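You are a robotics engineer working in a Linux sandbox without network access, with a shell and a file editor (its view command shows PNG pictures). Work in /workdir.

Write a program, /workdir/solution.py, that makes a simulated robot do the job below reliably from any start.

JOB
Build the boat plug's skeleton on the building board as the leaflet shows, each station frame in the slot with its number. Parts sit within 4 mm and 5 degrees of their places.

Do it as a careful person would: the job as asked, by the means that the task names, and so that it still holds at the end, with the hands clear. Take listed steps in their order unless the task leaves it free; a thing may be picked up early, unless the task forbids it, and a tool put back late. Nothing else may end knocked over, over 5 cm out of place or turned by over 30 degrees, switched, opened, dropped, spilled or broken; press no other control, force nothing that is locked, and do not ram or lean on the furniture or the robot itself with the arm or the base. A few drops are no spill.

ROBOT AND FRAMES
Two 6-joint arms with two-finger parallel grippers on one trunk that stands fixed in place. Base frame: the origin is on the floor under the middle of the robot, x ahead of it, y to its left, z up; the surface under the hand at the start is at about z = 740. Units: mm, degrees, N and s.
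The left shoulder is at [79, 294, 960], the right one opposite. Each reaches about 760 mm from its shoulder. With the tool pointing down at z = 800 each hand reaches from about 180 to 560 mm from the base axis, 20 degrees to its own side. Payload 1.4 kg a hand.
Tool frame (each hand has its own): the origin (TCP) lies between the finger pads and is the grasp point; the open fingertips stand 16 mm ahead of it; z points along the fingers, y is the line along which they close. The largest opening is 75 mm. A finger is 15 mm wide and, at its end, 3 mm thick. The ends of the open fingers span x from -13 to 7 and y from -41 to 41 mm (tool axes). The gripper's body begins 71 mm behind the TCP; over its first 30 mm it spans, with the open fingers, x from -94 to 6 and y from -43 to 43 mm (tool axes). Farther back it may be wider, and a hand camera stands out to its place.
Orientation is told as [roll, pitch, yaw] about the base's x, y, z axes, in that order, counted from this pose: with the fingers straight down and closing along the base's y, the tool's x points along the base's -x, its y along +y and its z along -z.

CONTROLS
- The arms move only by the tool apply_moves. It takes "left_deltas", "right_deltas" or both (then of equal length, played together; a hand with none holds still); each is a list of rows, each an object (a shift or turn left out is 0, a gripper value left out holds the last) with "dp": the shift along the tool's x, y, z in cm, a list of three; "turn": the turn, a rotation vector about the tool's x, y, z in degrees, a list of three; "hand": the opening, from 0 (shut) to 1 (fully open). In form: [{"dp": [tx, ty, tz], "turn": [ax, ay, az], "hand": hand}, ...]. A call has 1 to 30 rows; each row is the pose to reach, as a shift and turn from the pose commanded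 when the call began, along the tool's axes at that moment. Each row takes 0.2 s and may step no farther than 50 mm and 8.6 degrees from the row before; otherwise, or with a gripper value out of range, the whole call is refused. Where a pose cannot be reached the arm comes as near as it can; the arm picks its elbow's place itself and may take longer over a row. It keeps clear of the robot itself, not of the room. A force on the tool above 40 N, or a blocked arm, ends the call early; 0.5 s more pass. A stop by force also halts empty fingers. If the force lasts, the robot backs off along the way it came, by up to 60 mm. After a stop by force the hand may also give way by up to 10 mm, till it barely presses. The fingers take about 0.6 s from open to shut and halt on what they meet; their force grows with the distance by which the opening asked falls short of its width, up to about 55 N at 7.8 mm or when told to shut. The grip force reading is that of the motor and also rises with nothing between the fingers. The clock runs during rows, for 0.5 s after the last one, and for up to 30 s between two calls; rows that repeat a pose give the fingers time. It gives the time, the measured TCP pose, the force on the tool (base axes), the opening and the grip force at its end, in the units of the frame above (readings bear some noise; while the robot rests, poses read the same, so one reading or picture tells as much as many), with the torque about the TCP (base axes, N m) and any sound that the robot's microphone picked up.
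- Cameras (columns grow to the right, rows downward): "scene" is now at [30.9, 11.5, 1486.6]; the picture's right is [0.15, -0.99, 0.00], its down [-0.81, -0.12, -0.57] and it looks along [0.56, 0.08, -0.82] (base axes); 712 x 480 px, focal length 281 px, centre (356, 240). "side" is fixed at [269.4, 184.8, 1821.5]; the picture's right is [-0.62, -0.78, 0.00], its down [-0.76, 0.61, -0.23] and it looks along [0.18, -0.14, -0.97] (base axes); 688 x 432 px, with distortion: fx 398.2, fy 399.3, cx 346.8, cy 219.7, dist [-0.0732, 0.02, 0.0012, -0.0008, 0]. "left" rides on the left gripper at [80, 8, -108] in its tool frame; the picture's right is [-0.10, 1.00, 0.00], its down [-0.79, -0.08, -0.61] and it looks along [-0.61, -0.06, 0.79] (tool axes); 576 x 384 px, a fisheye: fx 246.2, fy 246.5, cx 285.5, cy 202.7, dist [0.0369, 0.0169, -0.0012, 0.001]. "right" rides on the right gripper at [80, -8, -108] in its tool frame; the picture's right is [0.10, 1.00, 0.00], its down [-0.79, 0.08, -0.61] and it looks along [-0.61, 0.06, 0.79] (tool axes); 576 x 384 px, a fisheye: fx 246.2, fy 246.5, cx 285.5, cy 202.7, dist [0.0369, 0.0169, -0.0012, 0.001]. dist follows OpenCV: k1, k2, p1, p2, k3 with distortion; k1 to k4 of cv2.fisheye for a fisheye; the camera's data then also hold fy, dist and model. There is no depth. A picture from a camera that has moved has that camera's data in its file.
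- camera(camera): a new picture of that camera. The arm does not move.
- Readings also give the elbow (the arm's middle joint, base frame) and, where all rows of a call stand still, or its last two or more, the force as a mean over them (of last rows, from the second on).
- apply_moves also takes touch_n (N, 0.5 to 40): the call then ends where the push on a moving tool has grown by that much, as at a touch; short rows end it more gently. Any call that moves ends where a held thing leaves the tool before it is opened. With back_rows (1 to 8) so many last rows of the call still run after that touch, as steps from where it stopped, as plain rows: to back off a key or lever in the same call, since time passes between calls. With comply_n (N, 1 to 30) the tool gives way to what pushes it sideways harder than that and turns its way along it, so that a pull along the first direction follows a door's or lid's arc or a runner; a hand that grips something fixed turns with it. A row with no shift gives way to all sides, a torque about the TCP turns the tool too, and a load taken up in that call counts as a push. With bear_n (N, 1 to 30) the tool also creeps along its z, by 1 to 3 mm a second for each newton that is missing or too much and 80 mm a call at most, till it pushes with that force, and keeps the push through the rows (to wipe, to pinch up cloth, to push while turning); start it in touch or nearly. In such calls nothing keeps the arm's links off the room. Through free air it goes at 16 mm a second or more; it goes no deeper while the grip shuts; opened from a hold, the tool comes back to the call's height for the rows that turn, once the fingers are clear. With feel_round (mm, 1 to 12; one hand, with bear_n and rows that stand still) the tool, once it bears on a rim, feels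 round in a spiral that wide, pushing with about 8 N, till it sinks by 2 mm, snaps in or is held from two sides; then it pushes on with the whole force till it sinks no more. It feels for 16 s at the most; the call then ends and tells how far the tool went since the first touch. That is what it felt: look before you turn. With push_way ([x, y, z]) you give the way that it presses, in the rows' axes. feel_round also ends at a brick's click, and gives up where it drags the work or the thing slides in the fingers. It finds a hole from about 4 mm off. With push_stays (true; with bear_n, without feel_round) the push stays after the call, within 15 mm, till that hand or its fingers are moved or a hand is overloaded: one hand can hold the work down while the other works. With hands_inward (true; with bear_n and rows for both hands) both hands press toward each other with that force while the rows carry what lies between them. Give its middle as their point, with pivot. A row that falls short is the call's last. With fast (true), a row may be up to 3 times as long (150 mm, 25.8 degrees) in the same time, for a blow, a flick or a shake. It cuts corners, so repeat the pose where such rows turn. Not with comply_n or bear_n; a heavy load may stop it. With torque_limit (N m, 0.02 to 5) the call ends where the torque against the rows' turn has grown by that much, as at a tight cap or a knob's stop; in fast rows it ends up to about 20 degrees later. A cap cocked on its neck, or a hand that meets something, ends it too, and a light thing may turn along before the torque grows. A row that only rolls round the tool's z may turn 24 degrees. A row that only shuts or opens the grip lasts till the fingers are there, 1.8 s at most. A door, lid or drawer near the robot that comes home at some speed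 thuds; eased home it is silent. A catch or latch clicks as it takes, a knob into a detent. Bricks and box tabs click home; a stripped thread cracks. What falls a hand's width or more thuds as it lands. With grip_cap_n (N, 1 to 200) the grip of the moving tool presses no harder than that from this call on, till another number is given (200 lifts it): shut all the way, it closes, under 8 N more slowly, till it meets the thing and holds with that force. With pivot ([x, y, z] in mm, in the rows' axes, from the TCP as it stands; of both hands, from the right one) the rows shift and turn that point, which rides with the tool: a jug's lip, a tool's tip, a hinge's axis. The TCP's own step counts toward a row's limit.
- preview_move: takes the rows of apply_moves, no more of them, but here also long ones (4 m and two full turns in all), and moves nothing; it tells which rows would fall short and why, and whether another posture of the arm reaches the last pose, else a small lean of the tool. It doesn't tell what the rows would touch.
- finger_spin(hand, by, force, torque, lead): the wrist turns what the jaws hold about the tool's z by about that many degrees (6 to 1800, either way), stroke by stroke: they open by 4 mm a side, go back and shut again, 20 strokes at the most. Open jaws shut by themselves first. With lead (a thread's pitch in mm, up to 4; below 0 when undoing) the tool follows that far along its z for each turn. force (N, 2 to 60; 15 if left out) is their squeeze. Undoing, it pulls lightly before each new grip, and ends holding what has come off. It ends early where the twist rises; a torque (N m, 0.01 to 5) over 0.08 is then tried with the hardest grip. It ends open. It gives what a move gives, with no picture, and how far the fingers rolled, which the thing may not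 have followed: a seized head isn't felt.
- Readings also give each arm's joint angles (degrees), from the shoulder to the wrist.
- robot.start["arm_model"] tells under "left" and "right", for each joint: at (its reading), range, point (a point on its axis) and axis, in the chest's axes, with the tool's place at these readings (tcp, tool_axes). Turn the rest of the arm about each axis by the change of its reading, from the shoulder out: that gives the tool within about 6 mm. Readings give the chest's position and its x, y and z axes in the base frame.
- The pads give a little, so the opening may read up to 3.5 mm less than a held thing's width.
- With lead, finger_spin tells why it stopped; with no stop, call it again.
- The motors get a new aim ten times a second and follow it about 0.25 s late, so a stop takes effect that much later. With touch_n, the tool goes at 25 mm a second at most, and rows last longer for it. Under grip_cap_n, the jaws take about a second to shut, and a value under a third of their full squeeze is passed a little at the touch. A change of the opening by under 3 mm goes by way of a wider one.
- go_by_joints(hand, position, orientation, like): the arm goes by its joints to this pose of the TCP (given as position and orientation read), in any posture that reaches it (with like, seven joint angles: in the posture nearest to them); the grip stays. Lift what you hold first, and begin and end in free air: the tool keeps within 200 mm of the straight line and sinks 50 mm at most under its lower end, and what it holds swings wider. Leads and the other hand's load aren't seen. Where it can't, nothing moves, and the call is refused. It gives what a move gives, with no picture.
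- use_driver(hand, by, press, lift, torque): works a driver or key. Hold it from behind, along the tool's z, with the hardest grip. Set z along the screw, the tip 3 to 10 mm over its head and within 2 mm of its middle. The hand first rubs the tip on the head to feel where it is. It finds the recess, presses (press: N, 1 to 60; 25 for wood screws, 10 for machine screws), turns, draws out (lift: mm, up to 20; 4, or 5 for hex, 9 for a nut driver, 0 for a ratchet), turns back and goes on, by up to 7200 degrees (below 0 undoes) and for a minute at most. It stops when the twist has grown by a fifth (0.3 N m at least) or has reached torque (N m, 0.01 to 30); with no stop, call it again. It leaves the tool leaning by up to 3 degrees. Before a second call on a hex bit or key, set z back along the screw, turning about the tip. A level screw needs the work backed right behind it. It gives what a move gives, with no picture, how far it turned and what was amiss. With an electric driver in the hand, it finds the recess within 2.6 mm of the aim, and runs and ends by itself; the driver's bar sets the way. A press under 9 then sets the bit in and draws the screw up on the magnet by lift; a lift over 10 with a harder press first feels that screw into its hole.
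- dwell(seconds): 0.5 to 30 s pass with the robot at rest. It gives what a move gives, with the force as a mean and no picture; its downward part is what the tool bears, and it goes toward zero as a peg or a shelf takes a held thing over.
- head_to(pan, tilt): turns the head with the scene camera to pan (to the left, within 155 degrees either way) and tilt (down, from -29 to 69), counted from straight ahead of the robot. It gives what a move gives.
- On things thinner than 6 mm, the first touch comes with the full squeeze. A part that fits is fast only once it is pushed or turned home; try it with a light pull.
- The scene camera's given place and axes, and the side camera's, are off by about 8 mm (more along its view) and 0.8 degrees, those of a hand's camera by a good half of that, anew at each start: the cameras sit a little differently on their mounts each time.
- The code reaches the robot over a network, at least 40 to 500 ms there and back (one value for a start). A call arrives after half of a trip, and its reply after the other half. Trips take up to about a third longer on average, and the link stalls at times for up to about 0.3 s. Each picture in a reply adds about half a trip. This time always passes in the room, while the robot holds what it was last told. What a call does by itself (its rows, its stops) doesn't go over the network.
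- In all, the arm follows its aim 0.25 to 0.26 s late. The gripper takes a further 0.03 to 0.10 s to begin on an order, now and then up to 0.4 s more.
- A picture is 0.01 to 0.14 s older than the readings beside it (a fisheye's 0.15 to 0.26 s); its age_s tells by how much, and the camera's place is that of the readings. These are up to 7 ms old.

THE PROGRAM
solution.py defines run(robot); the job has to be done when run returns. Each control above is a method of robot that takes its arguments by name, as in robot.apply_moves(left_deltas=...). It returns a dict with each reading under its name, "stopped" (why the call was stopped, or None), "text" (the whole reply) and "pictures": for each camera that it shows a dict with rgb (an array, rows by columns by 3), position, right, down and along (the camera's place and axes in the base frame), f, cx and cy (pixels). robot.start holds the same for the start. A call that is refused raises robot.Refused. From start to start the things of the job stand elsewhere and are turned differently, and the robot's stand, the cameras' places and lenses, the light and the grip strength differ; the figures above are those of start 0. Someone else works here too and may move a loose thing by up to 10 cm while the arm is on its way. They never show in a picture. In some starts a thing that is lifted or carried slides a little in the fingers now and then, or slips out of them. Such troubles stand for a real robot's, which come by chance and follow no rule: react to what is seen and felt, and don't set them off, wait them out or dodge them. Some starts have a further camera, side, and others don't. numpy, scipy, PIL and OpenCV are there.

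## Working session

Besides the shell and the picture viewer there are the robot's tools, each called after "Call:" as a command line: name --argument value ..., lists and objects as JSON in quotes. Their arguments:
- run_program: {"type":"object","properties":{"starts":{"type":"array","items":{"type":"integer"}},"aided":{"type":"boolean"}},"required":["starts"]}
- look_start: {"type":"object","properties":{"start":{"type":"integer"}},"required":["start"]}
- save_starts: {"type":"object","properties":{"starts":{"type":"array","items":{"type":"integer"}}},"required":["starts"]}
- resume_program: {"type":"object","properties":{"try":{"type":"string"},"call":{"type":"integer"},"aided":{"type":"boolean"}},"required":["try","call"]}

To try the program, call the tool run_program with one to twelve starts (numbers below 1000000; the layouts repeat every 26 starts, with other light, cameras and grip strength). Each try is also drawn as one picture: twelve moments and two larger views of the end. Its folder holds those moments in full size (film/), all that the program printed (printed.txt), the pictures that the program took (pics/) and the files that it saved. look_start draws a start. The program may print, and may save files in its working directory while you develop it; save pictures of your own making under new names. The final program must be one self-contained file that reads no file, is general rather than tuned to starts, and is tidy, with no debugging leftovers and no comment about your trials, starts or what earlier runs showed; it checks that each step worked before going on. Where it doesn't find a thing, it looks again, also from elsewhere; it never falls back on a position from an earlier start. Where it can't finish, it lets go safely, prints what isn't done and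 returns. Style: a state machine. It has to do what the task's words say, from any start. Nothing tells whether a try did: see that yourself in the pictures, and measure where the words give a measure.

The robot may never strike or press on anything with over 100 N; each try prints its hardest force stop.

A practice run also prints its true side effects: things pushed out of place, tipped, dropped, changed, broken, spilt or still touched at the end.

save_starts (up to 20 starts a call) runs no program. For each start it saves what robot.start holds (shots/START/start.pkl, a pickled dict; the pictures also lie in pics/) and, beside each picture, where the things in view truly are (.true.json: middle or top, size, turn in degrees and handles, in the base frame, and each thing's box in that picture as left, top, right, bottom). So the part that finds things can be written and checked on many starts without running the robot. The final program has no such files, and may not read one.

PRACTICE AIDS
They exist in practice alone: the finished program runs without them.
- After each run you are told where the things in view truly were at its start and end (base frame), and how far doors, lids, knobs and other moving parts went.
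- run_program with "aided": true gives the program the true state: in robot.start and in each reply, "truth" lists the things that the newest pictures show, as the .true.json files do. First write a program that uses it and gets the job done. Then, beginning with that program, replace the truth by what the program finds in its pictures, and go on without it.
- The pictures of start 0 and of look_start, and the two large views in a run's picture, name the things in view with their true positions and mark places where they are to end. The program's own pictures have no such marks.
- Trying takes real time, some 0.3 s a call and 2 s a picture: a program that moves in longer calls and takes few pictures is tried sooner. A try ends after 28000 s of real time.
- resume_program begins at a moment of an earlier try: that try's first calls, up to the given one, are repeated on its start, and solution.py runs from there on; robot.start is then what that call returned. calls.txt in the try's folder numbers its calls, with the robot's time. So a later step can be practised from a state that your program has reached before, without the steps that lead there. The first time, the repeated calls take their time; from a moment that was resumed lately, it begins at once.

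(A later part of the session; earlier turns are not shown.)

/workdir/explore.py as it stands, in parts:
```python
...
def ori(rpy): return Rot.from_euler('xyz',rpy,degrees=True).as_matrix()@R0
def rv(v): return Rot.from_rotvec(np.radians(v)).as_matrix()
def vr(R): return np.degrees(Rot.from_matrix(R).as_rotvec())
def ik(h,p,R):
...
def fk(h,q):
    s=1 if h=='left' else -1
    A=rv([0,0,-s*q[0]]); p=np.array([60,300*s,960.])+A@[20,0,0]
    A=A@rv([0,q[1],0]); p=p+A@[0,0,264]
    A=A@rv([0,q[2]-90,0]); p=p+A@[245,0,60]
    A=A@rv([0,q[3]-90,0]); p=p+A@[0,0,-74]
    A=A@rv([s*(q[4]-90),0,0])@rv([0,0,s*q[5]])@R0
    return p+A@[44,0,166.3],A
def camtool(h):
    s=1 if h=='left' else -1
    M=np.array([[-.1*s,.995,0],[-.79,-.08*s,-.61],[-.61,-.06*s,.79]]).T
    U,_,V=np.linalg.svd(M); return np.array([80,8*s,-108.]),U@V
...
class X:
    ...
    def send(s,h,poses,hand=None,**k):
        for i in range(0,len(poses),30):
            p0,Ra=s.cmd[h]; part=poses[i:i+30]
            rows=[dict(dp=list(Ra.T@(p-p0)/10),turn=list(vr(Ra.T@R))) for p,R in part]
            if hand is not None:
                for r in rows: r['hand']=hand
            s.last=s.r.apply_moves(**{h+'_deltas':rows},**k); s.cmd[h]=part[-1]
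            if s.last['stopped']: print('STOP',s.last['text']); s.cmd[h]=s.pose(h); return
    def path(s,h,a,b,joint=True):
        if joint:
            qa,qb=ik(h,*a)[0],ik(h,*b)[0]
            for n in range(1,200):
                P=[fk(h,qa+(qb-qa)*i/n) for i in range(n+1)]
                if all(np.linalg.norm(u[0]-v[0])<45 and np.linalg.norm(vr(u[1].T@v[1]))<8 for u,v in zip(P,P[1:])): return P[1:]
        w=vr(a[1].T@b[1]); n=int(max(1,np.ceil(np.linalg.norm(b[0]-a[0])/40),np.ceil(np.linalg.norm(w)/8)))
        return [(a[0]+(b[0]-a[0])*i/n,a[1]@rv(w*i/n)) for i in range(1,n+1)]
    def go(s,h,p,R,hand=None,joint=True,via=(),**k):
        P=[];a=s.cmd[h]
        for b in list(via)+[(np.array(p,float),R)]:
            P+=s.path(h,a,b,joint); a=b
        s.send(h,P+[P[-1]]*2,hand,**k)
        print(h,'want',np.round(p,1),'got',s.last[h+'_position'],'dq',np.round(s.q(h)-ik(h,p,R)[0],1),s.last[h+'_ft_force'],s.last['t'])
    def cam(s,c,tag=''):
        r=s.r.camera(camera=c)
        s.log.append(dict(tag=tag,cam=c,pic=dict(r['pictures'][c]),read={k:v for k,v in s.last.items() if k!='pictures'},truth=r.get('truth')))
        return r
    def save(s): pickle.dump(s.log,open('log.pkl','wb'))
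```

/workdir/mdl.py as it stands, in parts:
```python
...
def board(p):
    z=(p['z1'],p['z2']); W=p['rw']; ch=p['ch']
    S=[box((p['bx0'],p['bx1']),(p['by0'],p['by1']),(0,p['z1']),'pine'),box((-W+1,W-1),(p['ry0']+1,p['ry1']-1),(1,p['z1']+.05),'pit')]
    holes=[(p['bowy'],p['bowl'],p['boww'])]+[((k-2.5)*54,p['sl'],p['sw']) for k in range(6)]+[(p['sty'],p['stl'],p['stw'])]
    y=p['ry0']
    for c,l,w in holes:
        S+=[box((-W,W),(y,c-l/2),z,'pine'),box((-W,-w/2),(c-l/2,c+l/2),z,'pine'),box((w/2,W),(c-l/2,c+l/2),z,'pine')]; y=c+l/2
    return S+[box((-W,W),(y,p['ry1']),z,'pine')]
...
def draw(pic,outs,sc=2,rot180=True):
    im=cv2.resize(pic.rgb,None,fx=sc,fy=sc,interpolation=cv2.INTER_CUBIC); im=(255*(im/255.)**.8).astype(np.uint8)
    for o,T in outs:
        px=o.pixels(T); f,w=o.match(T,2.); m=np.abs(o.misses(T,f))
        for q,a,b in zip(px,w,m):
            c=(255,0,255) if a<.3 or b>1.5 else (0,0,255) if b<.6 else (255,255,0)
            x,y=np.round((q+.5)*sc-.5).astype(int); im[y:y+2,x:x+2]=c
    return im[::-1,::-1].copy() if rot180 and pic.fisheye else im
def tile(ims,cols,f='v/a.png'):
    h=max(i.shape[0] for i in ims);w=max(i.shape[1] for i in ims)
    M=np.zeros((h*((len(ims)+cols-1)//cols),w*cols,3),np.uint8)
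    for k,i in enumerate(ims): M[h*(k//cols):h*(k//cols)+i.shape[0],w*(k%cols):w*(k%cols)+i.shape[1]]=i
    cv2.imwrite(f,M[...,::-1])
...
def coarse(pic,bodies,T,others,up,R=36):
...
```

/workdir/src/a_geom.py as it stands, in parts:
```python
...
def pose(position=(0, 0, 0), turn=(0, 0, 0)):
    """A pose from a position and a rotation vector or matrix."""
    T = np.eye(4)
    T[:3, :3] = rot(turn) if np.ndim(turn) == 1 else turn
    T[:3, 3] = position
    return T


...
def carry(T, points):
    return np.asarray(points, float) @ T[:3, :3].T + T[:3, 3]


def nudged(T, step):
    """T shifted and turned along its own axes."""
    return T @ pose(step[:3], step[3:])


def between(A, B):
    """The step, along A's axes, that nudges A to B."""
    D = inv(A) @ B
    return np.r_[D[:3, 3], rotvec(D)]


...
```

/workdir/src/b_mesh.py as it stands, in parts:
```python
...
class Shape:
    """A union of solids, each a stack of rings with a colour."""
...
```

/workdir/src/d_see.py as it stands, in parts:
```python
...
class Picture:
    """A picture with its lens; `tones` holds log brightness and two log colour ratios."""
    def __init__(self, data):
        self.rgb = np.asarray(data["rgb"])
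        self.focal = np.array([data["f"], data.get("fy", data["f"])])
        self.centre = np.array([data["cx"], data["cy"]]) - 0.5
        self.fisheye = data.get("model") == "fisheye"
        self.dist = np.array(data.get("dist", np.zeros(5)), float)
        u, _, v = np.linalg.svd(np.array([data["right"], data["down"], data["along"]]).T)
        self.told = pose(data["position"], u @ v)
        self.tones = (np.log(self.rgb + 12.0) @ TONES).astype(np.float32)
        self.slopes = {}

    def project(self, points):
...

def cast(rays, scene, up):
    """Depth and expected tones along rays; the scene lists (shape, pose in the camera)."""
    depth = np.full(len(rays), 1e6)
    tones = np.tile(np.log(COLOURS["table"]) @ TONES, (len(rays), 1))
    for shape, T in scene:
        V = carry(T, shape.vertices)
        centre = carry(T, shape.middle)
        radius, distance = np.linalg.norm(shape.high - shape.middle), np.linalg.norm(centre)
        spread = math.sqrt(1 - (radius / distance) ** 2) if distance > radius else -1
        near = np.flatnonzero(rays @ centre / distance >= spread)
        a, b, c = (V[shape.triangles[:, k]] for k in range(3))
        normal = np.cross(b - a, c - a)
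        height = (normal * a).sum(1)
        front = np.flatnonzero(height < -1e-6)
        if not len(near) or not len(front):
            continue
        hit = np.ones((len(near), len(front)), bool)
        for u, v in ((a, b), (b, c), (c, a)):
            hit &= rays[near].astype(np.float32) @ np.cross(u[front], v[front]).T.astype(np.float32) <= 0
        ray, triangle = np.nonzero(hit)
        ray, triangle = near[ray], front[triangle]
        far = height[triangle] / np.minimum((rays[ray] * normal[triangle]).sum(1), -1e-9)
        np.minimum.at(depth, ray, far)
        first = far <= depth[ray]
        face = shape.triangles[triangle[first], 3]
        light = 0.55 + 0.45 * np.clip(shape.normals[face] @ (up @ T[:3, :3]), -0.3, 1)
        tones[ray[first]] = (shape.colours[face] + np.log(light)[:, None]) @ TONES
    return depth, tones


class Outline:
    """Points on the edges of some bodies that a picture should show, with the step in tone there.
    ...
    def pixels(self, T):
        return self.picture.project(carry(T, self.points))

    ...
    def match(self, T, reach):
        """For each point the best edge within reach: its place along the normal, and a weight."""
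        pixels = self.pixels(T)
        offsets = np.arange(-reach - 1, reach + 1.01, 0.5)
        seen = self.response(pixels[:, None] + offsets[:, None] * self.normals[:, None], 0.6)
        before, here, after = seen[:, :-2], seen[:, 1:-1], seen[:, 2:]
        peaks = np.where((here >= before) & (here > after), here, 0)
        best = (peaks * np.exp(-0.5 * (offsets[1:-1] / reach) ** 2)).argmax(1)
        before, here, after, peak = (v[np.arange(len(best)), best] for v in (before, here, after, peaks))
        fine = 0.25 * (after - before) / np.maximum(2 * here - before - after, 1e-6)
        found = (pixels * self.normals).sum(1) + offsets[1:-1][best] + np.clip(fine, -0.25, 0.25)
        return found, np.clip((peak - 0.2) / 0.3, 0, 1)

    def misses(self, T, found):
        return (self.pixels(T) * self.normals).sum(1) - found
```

View /workdir/v/a.png

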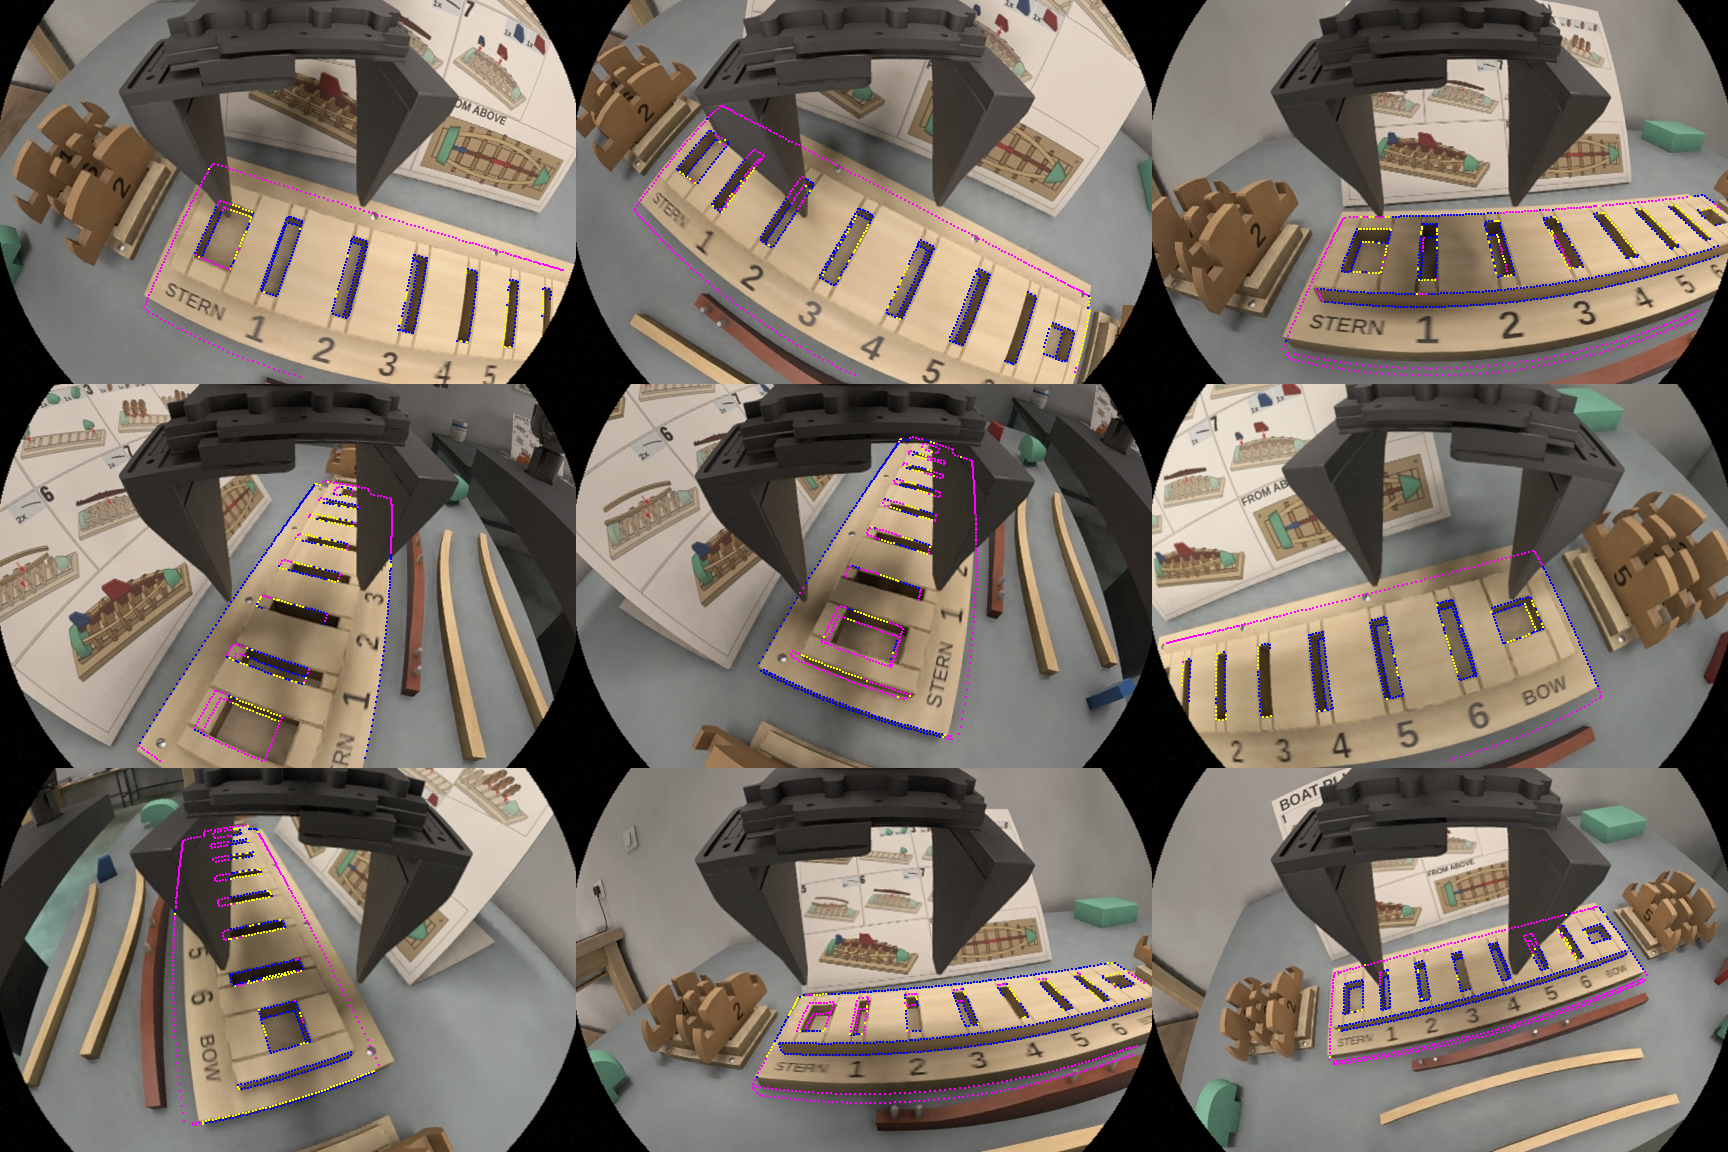

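```bash
cd /workdir; cat >> mdl.py <<'E'
def ba(build,P,free,views,reaches=(5,3,2,2,1.5),posew=.05,others=None,pw={},verbose=True,spacing=3):
    """build(P,view)->[(solids,pose)]; views: list of dict(pic,T)"""
    P=dict(P); P0=dict(P)
    def verts(P,v): return [carry(B,Shape_v(s)) for s,B in build(P,v)]
    for reach in reaches:
        nf=len(free); H=np.zeros((nf+6*len(views),)*2); g=np.zeros(len(H)); qs=[];cache={}
        for k,v in enumerate(views):
            key=v.get('key',0)
            if key not in cache:
                cache[key]=([(Shape(s),B) for s,B in build(P,v)],verts(P,v),[verts({**P,n:P[n]+.01},v) for n in free])
            bodies,V0,dV=cache[key]; T=v['T']
            o=Outline(v['pic'],bodies,T,v.get('others',[]),T[:3,2],spacing); v['o']=o
            f,w=o.match(T,reach); r=o.misses(T,f); W=w/(1+(r/(.35*reach))**2)**2
            J=np.zeros((len(r),nf+6)); src=o.source; b=src[:,0].astype(int); off=np.r_[0,np.cumsum([len(x) for x in V0])][b]
            i,j,s=src[:,1].astype(int)+off,src[:,2].astype(int)+off,src[:,3:]
            def res(V):
                V=np.concatenate(V); return (v['pic'].project(carry(T,V[i]*(1-s)+V[j]*s))*o.normals).sum(1)
            r0=res(V0)
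            for n in range(nf): J[:,n]=(res(dV[n])-r0)/.01
            for n in range(6): J[:,nf+n]=(o.misses(nudged(T,np.eye(6)[n]*.01),f)-r)/.01
            ix=np.r_[np.arange(nf),nf+6*k+np.arange(6)]
            H[np.ix_(ix,ix)]+=J.T@(J*W[:,None]); g[ix]+=J.T@(W*r); qs.append(np.mean(w*np.exp(-.5*(r/.7)**2)))
            H[ix[nf:],ix[nf:]]+=v.get('w',posew)
        for n,a in enumerate(free): H[n,n]+=pw.get(a,.05)+.2; g[n]+=pw.get(a,.05)*(P[a]-P0[a])
        d=-np.linalg.solve(H,g)
        for n,a in enumerate(free): P[a]+=d[n]
        for k,v in enumerate(views): v['T']=nudged(v['T'],d[nf+6*k:nf+6*k+6])
    sd=np.sqrt(np.diag(np.linalg.inv(H)))*.5
    if verbose: print('q',np.round(qs,2)); print(' '.join(f'{a}={P[a]:.2f}({sd[n]:.2f})' for n,a in enumerate(free)))
    return P
def Shape_v(solids):
    out=[]
    for rings,c in solids:
        rings=np.array(rings,float); area=np.cross(rings[0],np.roll(rings[0],-1,0)).sum(0)
        if area@(rings[1]-rings[0]).mean(0)<0: rings=rings[:,::-1]
        out.append(rings.reshape(-1,3))
    return np.concatenate(out)
E
cat > t1.py <<'E'
from mdl import *
P.update(bx0=-75,bx1=75,by0=-234,by1=228,z1=12,z2=28)
B=Shape(board(P)); V=[]
for run,x0,idx in (('005_start3',440,(6,7,8,9,10,22,23,20,21)),('004_start1',540,(0,8,9,10,11))):
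  L=pickle.load(open(f'runs/{run}/log.pkl','rb'));W=pose((x0,0,740))
  for i in idx:
    pic=Picture(L[i]['pic']); T=inv(pic.told)@W
    q,T1,o=coarse(pic,[(B,np.eye(4))],T,[],T[:3,2]); V.append(dict(pic=pic,T=T1,W=W))
free=[k for k in P if k not in('ch','z2')]
P=ba(lambda P,v:[(board(P),np.eye(4))],P,free,V,reaches=(6,5,4,3,2,2,2,1.5,1.5))
for v in V: print(between(v['pic'].told,v['W']@inv(v['T'])))
pickle.dump(P,open('Pboard.pkl','wb'))
tile([draw(V[i]['pic'],[(V[i]['o'],V[i]['T'])],2)[200:,100:1050] for i in (2,3,5,6)],2)
E
python3 t1.py
```

```text
q [0.87 0.78 0.82 0.78 0.72 0.85 0.7  0.79 0.88 0.88 0.94 0.93 0.57 0.59]
z1=12.17(0.03) rw=42.06(0.04) bx0=-75.46(0.04) bx1=73.95(0.06) by0=-234.60(0.10) by1=234.55(0.08) ry0=-218.95(0.10) ry1=214.95(0.08) bowy=-185.01(0.08) bowl=34.39(0.11) boww=28.58(0.10) sl=12.50(0.03) sw=60.17(0.06) sty=182.97(0.05) stl=30.86(0.06) stw=50.50(0.08)
[ 0.31  1.21 10.91  1.23  1.12  2.28]
[ 2.31 -1.62 12.45  0.6   1.3   2.29]
[ 2.96 -2.58  7.63  1.34  0.38  2.45]
[ 6.67  3.56  8.84  3.38 -0.92  0.4 ]
[ 7.12  5.7   9.37  3.07 -1.24  0.39]
[ 0.34 -9.89 13.97 -1.96  0.5  -3.88]
[-1.58  0.11 13.66  1.12  0.7  -3.54]
[ 4.92 -3.06  8.1   0.74  0.13  2.96]
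[ 0.83  0.42 15.18 -0.76  1.16  2.02]
[-12.25  -7.66   0.32  -1.54   2.3   -1.49]
[-13.    -6.23  -2.91  -1.01   2.57  -1.57]
[-12.17  -6.98  -2.26  -0.9    2.7   -1.59]
[-10.7   -9.91   0.28  -1.46   2.42  -1.28]
[-10.13  -8.76   0.33  -1.21   3.02  -1.61]
```

View /workdir/v/a.png

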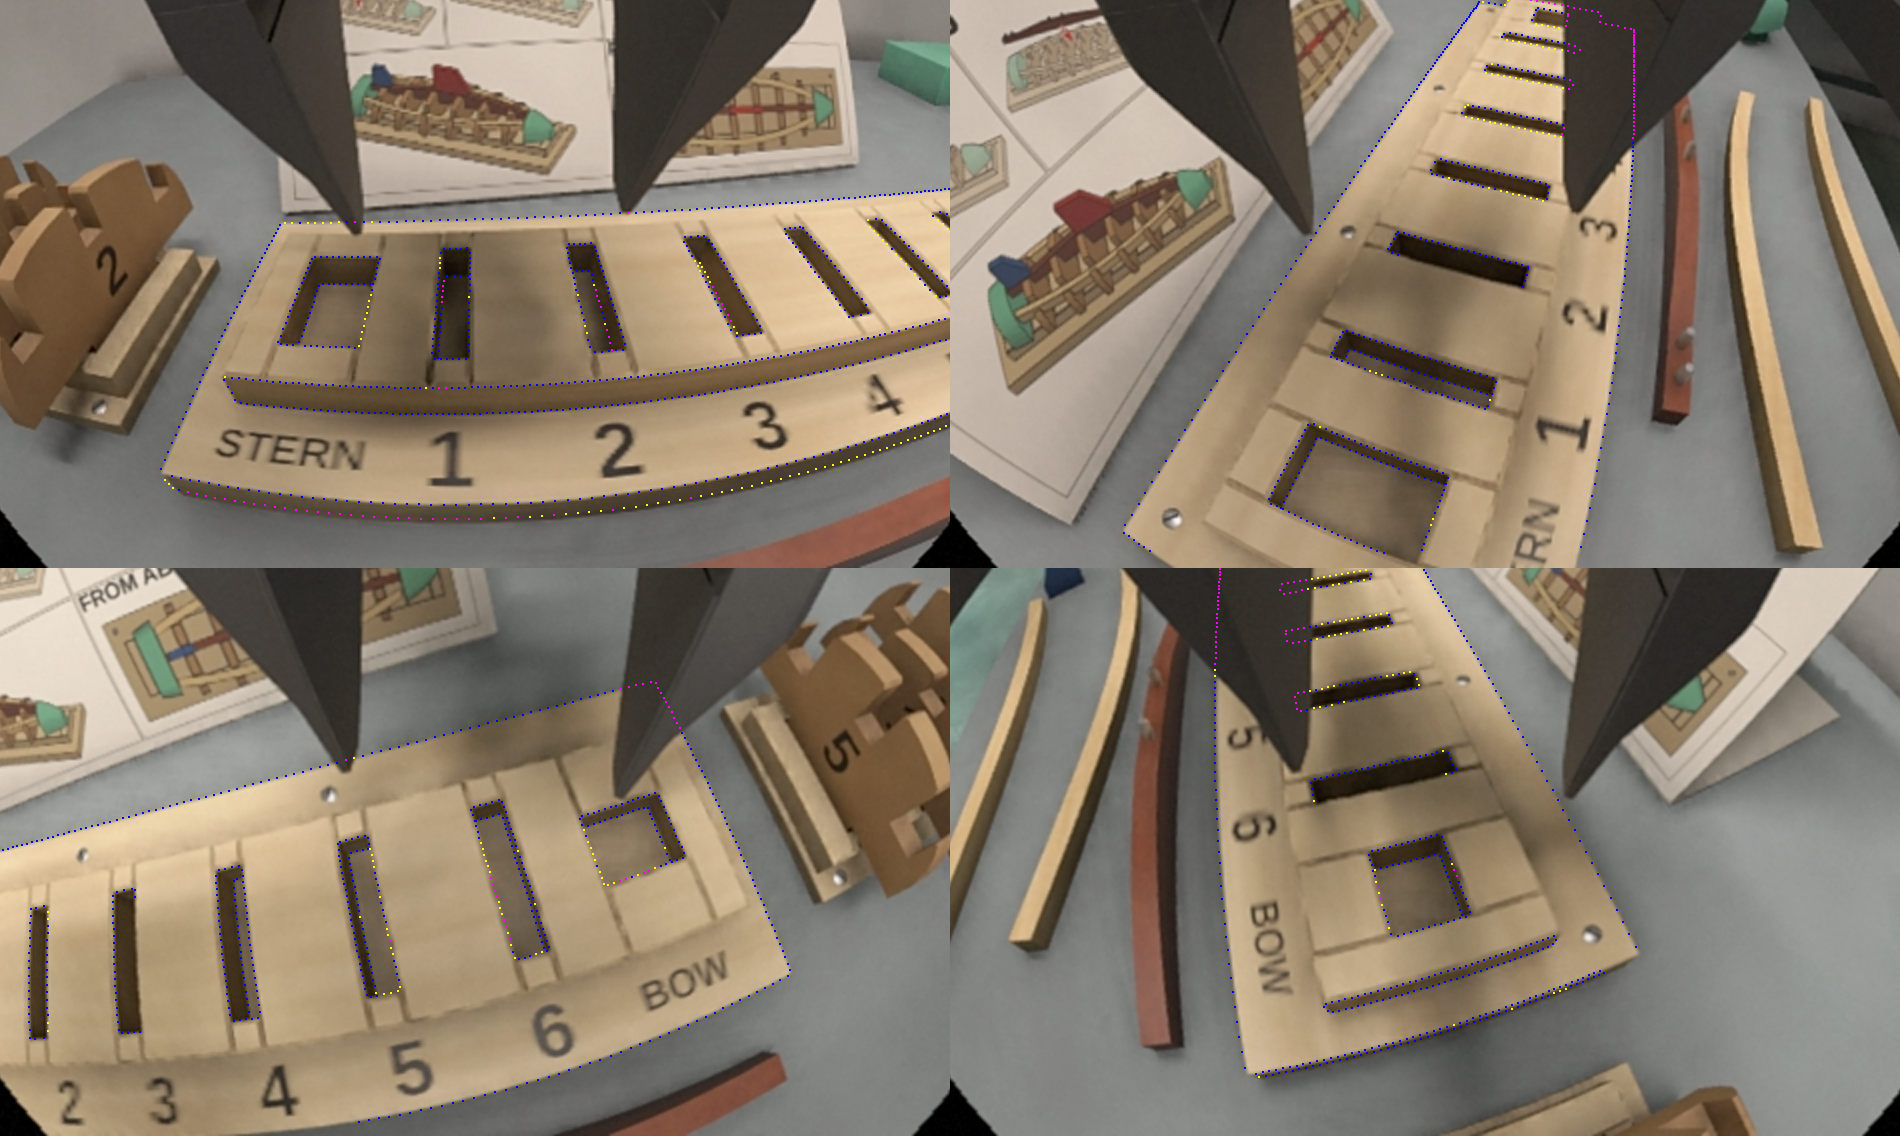

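```bash
cd /workdir; python3 - <<'E'
s=open('src/d_see.py').read()
old=s[s.index("        best = (peaks *"):s.index("    def misses")]
new='''        best = (peaks * np.exp(-0.5 * (offsets[1:-1] / reach) ** 2)).argmax(1)
        weight = np.clip((peaks[np.arange(len(best)), best] - 0.2) / 0.3, 0, 1)
        coarse = pixels + offsets[1:-1][best, None] * self.normals
        return (coarse * self.normals).sum(1) + self.picture.edge_offset(coarse, self.normals), weight

'''
s=s.replace(old,new)
s=s.replace('''

def cast(rays''','''
    def edge_offset(self, pixels, normals):
        """How far along the normals the colour changes fastest, for edges within a pixel or so."""
        offsets = np.arange(-2.0, 2.1, 0.5)
        grid = (pixels[:, None] + offsets[:, None] * normals[:, None]).astype(np.float32)
        values = cv2.remap(self.soft, grid, None, cv2.INTER_CUBIC)
        change = values[:, 2:] - values[:, :-2]
        change = (change * change[:, 3:4]).sum(-1)
        best = change[:, 1:-1].argmax(1) + 1
        before, here, after = (change[np.arange(len(best)), best + k] for k in (-1, 0, 1))
        fine = 0.25 * (after - before) / np.maximum(2 * here - before - after, 1e-6)
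        return offsets[best + 1] + np.clip(fine, -0.25, 0.25)


def cast(rays''',1)
s=s.replace("        self.slopes = {}\n","        self.soft = cv2.GaussianBlur(self.rgb.astype(np.float32), (0, 0), 0.6)\n        self.slopes = {}\n")
open('src/d_see.py','w').write(s)
E
python3 t1.py | head -2
cat explore.py > solution.py; cat >> solution.py <<'E'
def run(robot):
    x=X(robot); rng=np.random.default_rng(1)
    x.cam('scene')
    for h,s in (('left',1),('right',-1)):
        for p,o in (([300,100*s,790],[0,0,0]),([220,100*s,790],[0,0,0]),([200,100*s,750],[0,0,-90*s]),([220,340*s,770],[0,0,0]),([250,340*s,770],[0,-20,0])):
            a=x.cmd[h]; P=x.path(h,a,(np.array([300,p[1],900.]),ori(o)))+x.path(h,(np.array([300,p[1],900.]),ori(o)),(np.array(p,float),ori(o)),False)
            if s==1:
                r=robot.preview_move(**{h+'_deltas':[dict(dp=list(a[1].T@(p-a[0])/10),turn=list(vr(a[1].T@R))) for p,R in P[-30:]]}); print(p,o,len(P),{k:v for k,v in r.items()})
        n=0
        while n<30:
            p=np.array([rng.uniform(380,560),s*rng.uniform(-120,220),rng.uniform(850,930)]); o=[rng.uniform(-30,30),rng.uniform(-40,10),rng.uniform(-100,100)]
            R=rv([0,0,o[2]])@ori([o[0],o[1],0])
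            if ik(h,p,R)[1]<8: continue
            pc,Rc=camtool(h); c=p+R@pc; d=R@Rc@rv([18,0,0])@[0,0,1]; at=c+d*(765-c[2])/d[2]
            if abs(at[0]-490)>45 or abs(at[1])>170: continue
            n+=1
            x.go(h,p,R); 
            if n%2:
                q=ik(h,p,R)[0]; amp=np.array([1,1.5,1.5,2,2,2])*1.0; P=[]
                for k in range(8): P+=[fk(h,q+amp*(1-k/8)*(-1)**k)]*2
                x.send(h,P+[(p,R)]*2); print('   dither dq',np.round(x.q(h)-q,1),np.round(x.pose(h)[0]-p,1))
            x.cam(h,tag=(p,R))
        x.go(h,[250,450*s,950],ori([0,0,30*s]))
    x.save()
E
```

```text
q [0.88 0.8  0.83 0.82 0.72 0.86 0.65 0.82 0.82 0.81 0.93 0.92 0.58 0.59]
z1=11.68(0.03) rw=41.84(0.04) bx0=-74.88(0.04) bx1=73.92(0.06) by0=-234.03(0.10) by1=234.41(0.08) ry0=-219.47(0.09) ry1=215.01(0.08) bowy=-185.19(0.08) bowl=34.44(0.11) boww=28.76(0.10) sl=12.71(0.03) sw=60.49(0.06) sty=182.96(0.05) stl=30.93(0.06) stw=50.66(0.08)
```

Call:
run_program --starts '[13]' --aided true

```text
start 13: the program crashed; ended at 5 s after 8 calls; force stops 0; side effects: none; picture: runs/006_start13/film.png
truly, at the start (base frame, mm): first station frame middle [490.0, -345.0, 782.0], turned -90.0 degrees; second station frame middle [490.0, 295.0, 786.0], turned -90.0 degrees; third station frame middle [490.0, -395.0, 789.0], turned -90.0 degrees; fourth station frame middle [490.0, 395.0, 789.0], turned -90.0 degrees; fifth station frame middle [490.0, -295.0, 788.0], turned -90.0 degrees; sixth station frame middle [490.0, 345.0, 784.0], turned -90.0 degrees; stern block middle [364.0, 384.0, 773.0], turned 163.0 degrees; bow block middle [272.0, -311.0, 773.0], turned 59.0 degrees; curved stringer middle [319.0, 0.0, 747.0], turned -90.0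 degrees; curved stringer middle [253.0, 33.0, 747.0], turned -92.0 degrees; keel fin middle [366.0, -370.0, 767.0], turned -87.0 degrees; rudder middle [269.0, 398.0, 761.0], turned 170.0 degrees; keel batten middle [371.0, -67.0, 760.0], turned -91.0 degrees
truly, at the end (base frame, mm): first station frame middle [490.0, -345.0, 782.0], turned -90.0 degrees; second station frame middle [490.0, 295.0, 786.0], turned -90.0 degrees; third station frame middle [490.0, -395.0, 789.0], turned -90.0 degrees; fourth station frame middle [490.0, 395.0, 789.0], turned -90.0 degrees; fifth station frame middle [490.0, -295.0, 788.0], turned -90.0 degrees; sixth station frame middle [490.0, 345.0, 784.0], turned -90.0 degrees; stern block middle [364.0, 384.0, 773.0], turned 163.0 degrees; bow block middle [272.0, -311.0, 773.0], turned 59.0 degrees; curved stringer middle [319.0, 0.0, 747.0], turned -90.0 degrees; curved stringer middle [253.0, 33.0, 747.0], turned -92.0 degrees; keel fin middle [366.0, -370.0, 767.0], turned -87.0 degrees; rudder middle [269.0, 398.0, 761.0], turned 170.0 degrees; keel batten middle [371.0, -67.0, 760.0], turned -91.0 degrees; leaflet middle [790.0, -31.0, 873.0], turned -95.0 degrees
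 -395.0, 789.0], 'size': [12.0, 155.0, 81.0], 'yaw': -90.0, 'tilt': 0, 'foot_top_z': [749.0, 830.0]}, {'name': 'fourth station frame', 'centre': [490.0, 395.0, 789.0], 'size': [12.0, 150.0, 81.0], 'yaw': -90.0, 'tilt': 0, 'foot_top_z': [749.0, 830.0]}, {'name': 'fifth station frame', 'centre': [490.0, -295.0, 788.0], 'size': [12.0, 133.0, 77.0], 'yaw': -90.0, 'tilt': 0, 'foot_top_z': [749.0, 826.0]}, {'name': 'sixth station frame', 'centre': [490.0, 345.0, 784.0], 'size': [12.0, 105.0, 71.0], 'yaw': -90.0, 'tilt': 0, 'foot_top_z': [749.0, 820.0]}, {'name': 'stern block', 'centre': [364.0, 384.0, 773.0], 'size': [30.0, 114.0, 67.0], 'yaw': 163.0, 'tilt': 0, 'foot_top_z': [740.0, 807.0]}, {'name': 'bow block', 'centre': [272.0, -311.0, 773.0], 'size': [50.0, 74.0, 67.0], 'yaw': 59.0, 'tilt': 0, 'foot_top_z': [740.0, 807.0]}, {'name': 'curved stringer', 'centre': [319.0, 0.0, 747.0], 'size': [330.0, 38.0, 14.0], 'yaw': -90.0, 'tilt': 0, 'foot_top_z': [740.0, 754.0]}, {'name': 'curved stringer', 'centre': [253.0, 33.0, 747.0], 'size': [330.0, 38.0, 14.0], 'yaw': -92.0, 'tilt': 0, 'foot_top_z': [740.0, 754.0]}, {'name': 'keel fin', 'centre': [366.0, -370.0, 767.0], 'size': [72.0, 12.0, 55.0], 'yaw': -87.0, 'tilt': 0, 'foot_top_z': [740.0, 795.0]}, {'name': 'rudder', 'centre': [269.0, 398.0, 761.0], 'size': [38.0, 12.0, 42.0], 'yaw': 170.0, 'tilt': 0, 'foot_top_z': [740.0, 782.0]}, {'name': 'keel batten', 'centre': [371.0, -67.0, 760.0], 'size': [333.0, 12.0, 40.0], 'yaw': -91.0, 'tilt': 0, 'foot_top_z': [740.0, 780.0]}], 'pictures': {}}
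left want [439.4 148.1 874.3] got [439.0, 152.4, 875.7] dq [-0.5 -0.3 -0.1  0.6 -0.  -1. ] [1.6, -0.2, 0.5] 5.0
Traceback (most recent call last):
  File "solution.py", line 100, in run
    x.send(h,P+[(p,R)]*2); print('   dither dq',np.round(x.q(h)-q,1),np.round(x.pose(h)[0]-p,1))
    ~~~~~~^^^^^^^^^^^^^^^
  File "solution.py", line 59, in send
    s.last=s.r.apply_moves(**{h+'_deltas':rows},**k); s.cmd[h]=part[-1]
           ~~~~~~~~~~~~~~~^^^^^^^^^^^^^^^^^^^^^^^^^^
Refused: row 3 steps farther than a row can; nothing moved
```

```bash
cd /workdir; sed "s/'truth': .*//" runs/006_start13/printed.txt | cut -c1-700 | head; sed -i 's/amp=np.array(\[1,1.5,1.5,2,2,2\])\*1.0/amp=np.array([1,1.3,-1.5,1.8,1.5,1.5])*1.0/; s/        for p,o in (/        for p,o in ()and(/' solution.py
```

```text
[300, 100, 790] [0, 0, 0] 14 {'stopped': None, 'text': 'every row is in reach', 'every row is in reach': '', 
[220, 100, 790] [0, 0, 0] 15 {'stopped': None, 'text': 'every row is in reach', 'every row is in reach': '', 
[200, 100, 750] [0, 0, -90] 17 {'stopped': None, 'text': "left hand would fall short: row 16, 17 (row 16: the arm would meet the robot's body; short by 15.0 mm and 0.0 degrees; no clear posture reaches the last pose from here; it does with the tool turned by [0.0, 30.0, 0.0] degrees about the base axes)", 'left hand would fall short': "row 16, 17 (row 16: the arm would meet the robot's body; short by 15.0 mm and 0.0 degrees; no clear posture reaches the last pose from here; it does with the tool turned by [0.0, 30.0, 0.0] degrees about the base axes)", 
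[220, 340, 770] [0, 0, 0] 9 {'stopped': None, 'text': 'every row is in reach', 'every row is in reach': '', 
[250, 340, 770] [0, -20, 0] 9 {'stopped': None, 'text': "left hand would fall short: row 9 (row 9: the arm would meet the robot's body; short by 24.0 mm and 0.0 degrees; no clear posture reaches the last pose from here; it does with the tool turned by [0.0, 15.0, 0.0] degrees about the base axes)", 'left hand would fall short': "row 9 (row 9: the arm would meet the robot's body; short by 24.0 mm and 0.0 degrees; no clear posture reaches the last pose from here; it does with the tool turned by [0.0, 15.0, 0.0] degrees about the base axes)", 
left want [439.4 148.1 874.3] got [439.0, 152.4, 875.7] dq [-0.5 -0.3 -0.1  0.6 -0.  -1. ] [1.6, -0.2, 0.5] 5.0
Traceback (most recent call last):
```

Call:
run_program --starts '[13]'

```text
start 13: the program ran to its end; ended at 333 s after 153 calls; force stops 0; side effects: none; picture: runs/007_start13/film.png
truly, at the start (base frame, mm): first station frame middle [490.0, -345.0, 782.0], turned -90.0 degrees; second station frame middle [490.0, 295.0, 786.0], turned -90.0 degrees; third station frame middle [490.0, -395.0, 789.0], turned -90.0 degrees; fourth station frame middle [490.0, 395.0, 789.0], turned -90.0 degrees; fifth station frame middle [490.0, -295.0, 788.0], turned -90.0 degrees; sixth station frame middle [490.0, 345.0, 784.0], turned -90.0 degrees; stern block middle [364.0, 384.0, 773.0], turned 163.0 degrees; bow block middle [272.0, -311.0, 773.0], turned 59.0 degrees; curved stringer middle [319.0, 0.0, 747.0], turned -90.0 degrees; curved stringer middle [253.0, 33.0, 747.0], turned -92.0 degrees; keel fin middle [366.0, -370.0, 767.0], turned -87.0 degrees; rudder middle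 [269.0, 398.0, 761.0], turned 170.0 degrees; keel batten middle [371.0, -67.0, 760.0], turned -91.0 degrees
truly, at the end (base frame, mm): first station frame middle [490.0, -345.0, 782.0], turned -90.0 degrees; second station frame middle [490.0, 295.0, 786.0], turned -90.0 degrees; third station frame middle [490.0, -395.0, 789.0], turned -90.0 degrees; fourth station frame middle [490.0, 395.0, 789.0], turned -90.0 degrees; fifth station frame middle [490.0, -295.0, 788.0], turned -90.0 degrees; sixth station frame middle [490.0, 345.0, 784.0], turned -90.0 degrees; stern block middle [364.0, 384.0, 773.0], turned 163.0 degrees; bow block middle [272.0, -311.0, 773.0], turned 59.0 degrees; curved stringer middle [319.0, 0.0, 747.0], turned -90.0 degrees; curved stringer middle [253.0, 33.0, 747.0], turned -92.0 degrees; keel fin middle [366.0, -370.0, 767.0], turned -87.0 degrees; rudder middle [269.0, 398.0, 761.0], turned 170.0 degrees; keel batten middle [371.0, -67.0, 760.0], turned -91.0 degrees
6 -0.6] [2.4, 1.7, -0.5] 243.5
right want [382.9 -96.9 875.8] got [382.7, -93.4, 873.9] dq [ 0.   0.2 -0.1 -0.5 -0.7  0.4] [0.6, 1.7, 1.1] 246.7
   dither dq [ 0.   0.1  0.   0.3 -0.1  0.1] [-1.1 -0.9 -0.7]
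right want [ 479.6 -112.1  912.9] got [481.5, -111.5, 914.8] dq [ 0.1 -0.4  0.2 -0.6  0.5  0.5] [-3.1, -1.9, -1.3] 254.8
right want [407.3  85.2 878.6] got [404.3, 82.6, 872.6] dq [-0.   0.   1.1 -0.3 -0.6 -0.6] [2.3, 1.9, -0.1] 257.7
   dither dq [ 0.1  0.  -0.1  0.1  0.1  0. ] [-0.   0.3  0.4]
right want [444.4 -48.3 875.7] got [445.5, -46.7, 876.6] dq [ 0.1 -0.4  0.3 -0.7 -0.2 -0.3] [-2.1, -1.2, -0.7] 264.3
right want [395.2 -36.3 894.4] got [393.2, -38.9, 891.7] dq [0.1 0.  0.1 0.5 0.5 0.3] [1.8, 2.3, 0.1] 267.1
   dither dq [-0.  -0.3  0.1  0.   0.1 -0. ] [-0.1 -0.6  1.5]
right want [510.   19.  887.7] got [510.8, 20.3, 889.6] dq [ 0.  -0.2  0.1 -0.5 -0.2 -0.6] [-3.6, -1.8, -0.5] 275.9
right want [425.2  30.9 851. ] got [423.5, 30.9, 847.5] dq [-0.1  0.3 -0.2  0.5 -0.6  0.3] [2.1, 2.2, -0.2] 278.6
   dither dq [-0.1 -0.1  0.1 -0.1 -0.1 -0. ] [ 0.1 -0.3  0.3]
right want [ 452.2 -160.1  882.4] got [455.0, -161.4, 881.5] dq [-0.2  0.4 -0.4 -0.2  0.4  0.4] [2.3, 0.9, -1.0] 287.3
right want [440.5 -99.9 891.4] got [440.5, -102.8, 891.4] dq [-0.1  0.1 -0.4  1.   0.6 -0.7] [-0.8, -0.4, 0.7] 290.1
   dither dq [-0.2 -0.1 -0.1  0.3 -0.  -0.1] [ 0.2 -0.9  0.8]
right want [390.1 109.7 858.5] got [388.0, 111.3, 860.2] dq [ 0.1 -0.8  0.9 -0.8 -0.7 -0.3] [-1.6, -2.6, -0.3] 297.1
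right want [492.3 -79.5 929.2] got [493.2, -81.6, 928.6] dq [-0.   0.2 -0.3  0.2  0.6  0.3] [1.6, 1.1, -0.6] 301.2
   dither dq [ 0.1  0.2 -0.4  0.4  0.  -0.1] [-0.2 -0.  -0.1]
right want [447.5  26.8 904.6] got [444.6, 27.1, 900.6] dq [ 0.   0.6 -0.3  0.6 -0.6 -0.2] [0.9, 0.6, -1.4] 308.6
right want [ 510.1 -113.8  850.6] got [513.2, -115.3, 851.4] dq [-0.1  0.3 -0.9  0.2  0.6  0.4] [-3.9, -1.3, -0.3] 311.4
   dither dq [-0.1  0.1  0.2 -0.2 -0.1  0. ] [-0.1 -0.4 -1.2]
right want [407.2 103.7 884.9] got [404.9, 100.4, 883.1] dq [-0.1 -0.8  1.8 -0.4 -0.6 -0.6] [2.1, 3.7, 1.0] 318.7
right want [ 489.7 -191.6  896.1] got [487.9, -193.3, 894.2] dq [ 0.1  0.3 -0.4  0.8  0.6 -0.4] [2.6, -0.4, -0.3] 322.5
   dither dq [ 0.   0.   0.1 -0.2  0.   0.1] [ 0.3 -0.1 -0.7]
right want [ 439.3 -199.5  876.3] got [437.2, -198.4, 874.3] dq [-0.1  0.3 -0.   0.4 -0.4  0.5] [2.0, 0.0, -0.4] 329.4
right want [ 250 -450  950] got [249.3, -449.8, 944.7] dq [-0.5  0.1  1.2 -1.2 -0.6  0.1] [0.8, 0.2, -0.6] 332.7
```

```bash
cd /workdir
cat > t2.py <<'E'
from mdl import *
P=pickle.load(open('Pboard.pkl','rb'))
B=Shape(board(P)); D=[]
L=pickle.load(open('runs/007_start13/log.pkl','rb'));W=pose((490,0,740))
for i,l in enumerate(L[1:],1):
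    pic=Picture(l['pic']); T=inv(pic.told)@W
    q,T1,o=coarse(pic,[(B,np.eye(4))],T,[],T[:3,2]); h=l['cam']
    R=pose(l['read'][h+'_position'],ex.ori(l['read'][h+'_orientation']))
    D.append(dict(h=h,q=np.delete(l['read'][h+'_joint angles'],2),read=R,told=pic.told,true=W@inv(T1),score=q,cmd=l['tag'],pic=pic,T=T1,i=i))
    if i%6==0: print(i,round(q,2),between(pic.told,W@inv(T1)),between(R,pic.told),between(pose(*ex.fk(h,D[-1]['q'])),R))
print(np.array([d['score'] for d in D]))
V=[d for d in D if d['score']>.6]
P=ba(lambda P,v:[(board(P),np.eye(4))],P,[k for k in P if k not in('ch','z2')],V,reaches=(2,1.5,1.5))
for d in D: d['true']=W@inv(d['T']); d.pop('o',0); d.pop('pic')
pickle.dump(D,open('calib13.pkl','wb'));pickle.dump(P,open('Pboard.pkl','wb'))
E
python3 t2.py
```

```text
6 0.71 [ 2.46 -8.41 -4.4   0.87 -1.32  0.12] [  81.63    7.26 -107.59  -28.45  -31.36   91.89] [-0.06  0.18 -0.25  0.01  0.01  0.  ]
12 0.87 [  3.28 -10.43  -2.31  -0.13   0.13   1.71] [  79.15    9.16 -107.33  -28.47  -31.34   91.77] [ 0.22  0.24  0.37 -0.02  0.03  0.03]
18 0.84 [ 3.28 -7.34 -3.01  1.19 -1.27  0.6 ] [  81.13    7.09 -107.37  -28.44  -31.31   91.9 ] [-0.01  0.38 -0.22  0.04 -0.1  -0.01]
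24 0.83 [  3.   -10.26  -1.58  -0.12   0.23   1.75] [  79.51    9.38 -106.95  -28.39  -31.34   91.79] [ 0.   -0.03 -0.25 -0.   -0.07  0.08]
30 0.73 [  5.26 -13.66  -0.32  -0.47   0.06   2.08] [  79.25    9.38 -107.39  -28.38  -31.44   91.75] [-0.05  0.38  0.17 -0.08 -0.04  0.06]
36 0.84 [-11.97 -10.4    8.44  -0.29   1.97  -4.18] [  79.67   -7.87 -108.38  -30.61  -27.74   81.2 ] [-0.17  0.03 -0.29  0.01  0.03  0.05]
42 0.83 [-9.42 -3.76  8.35  1.54  3.29 -3.43] [  79.94   -8.15 -108.07  -30.56  -27.86   81.1 ] [-0.35 -0.05 -0.44 -0.01 -0.01 -0.01]
48 0.74 [-7.59 -4.91  6.6   0.86  2.19 -4.14] [  80.03   -8.53 -108.43  -30.52  -27.68   81.13] [ 0.17 -0.18  0.45  0.03  0.08  0.03]
54 0.83 [-8.98 -8.09  4.21  0.75  2.85 -4.3 ] [  79.22   -8.24 -108.33  -30.4   -27.77   81.16] [ 0.56 -0.12  0.39  0.    0.02 -0.01]
60 0.79 [-10.51  -9.97   4.02   0.78   1.84  -3.74] [  79.39   -8.28 -108.32  -30.57  -27.81   81.12] [-0.19  0.36 -0.15 -0.02  0.01 -0.01]
[0.79 0.81 0.88 0.78 0.83 0.71 0.76 0.82 0.91 0.86 0.82 0.87 0.81 0.61 0.81 0.72 0.8  0.84 0.87 0.77 0.7  0.84 0.63 0.83 0.87 0.78 0.91 0.92 0.81 0.73 0.83 0.84 0.62 0.8  0.87 0.84 0.88 0.86 0.86
 0.82 0.79 0.83 0.83 0.59 0.81 0.82 0.85 0.74 0.85 0.86 0.78 0.85 0.83 0.83 0.88 0.85 0.86 0.85 0.92 0.79]
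q [0.79 0.81 0.87 0.79 0.83 0.72 0.77 0.83 0.91 0.86 0.82 0.87 0.82 0.61 0.81 0.72 0.81 0.84 0.88 0.78 0.71 0.84 0.62 0.84 0.86 0.78 0.91 0.92 0.81 0.74 0.83 0.85 0.63 0.81 0.87 0.84 0.88 0.87 0.87
 0.82 0.79 0.83 0.84 0.82 0.82 0.86 0.74 0.85 0.84 0.78 0.86 0.84 0.84 0.87 0.84 0.86 0.85 0.92 0.8 ]
z1=11.65(0.02) rw=41.97(0.02) bx0=-75.08(0.02) bx1=73.71(0.04) by0=-234.21(0.06) by1=234.61(0.05) ry0=-219.14(0.07) ry1=215.05(0.05) bowy=-184.95(0.04) bowl=34.62(0.07) boww=28.59(0.05) sl=12.65(0.01) sw=60.48(0.03) sty=183.06(0.03) stl=30.78(0.04) stw=50.55(0.05)
```

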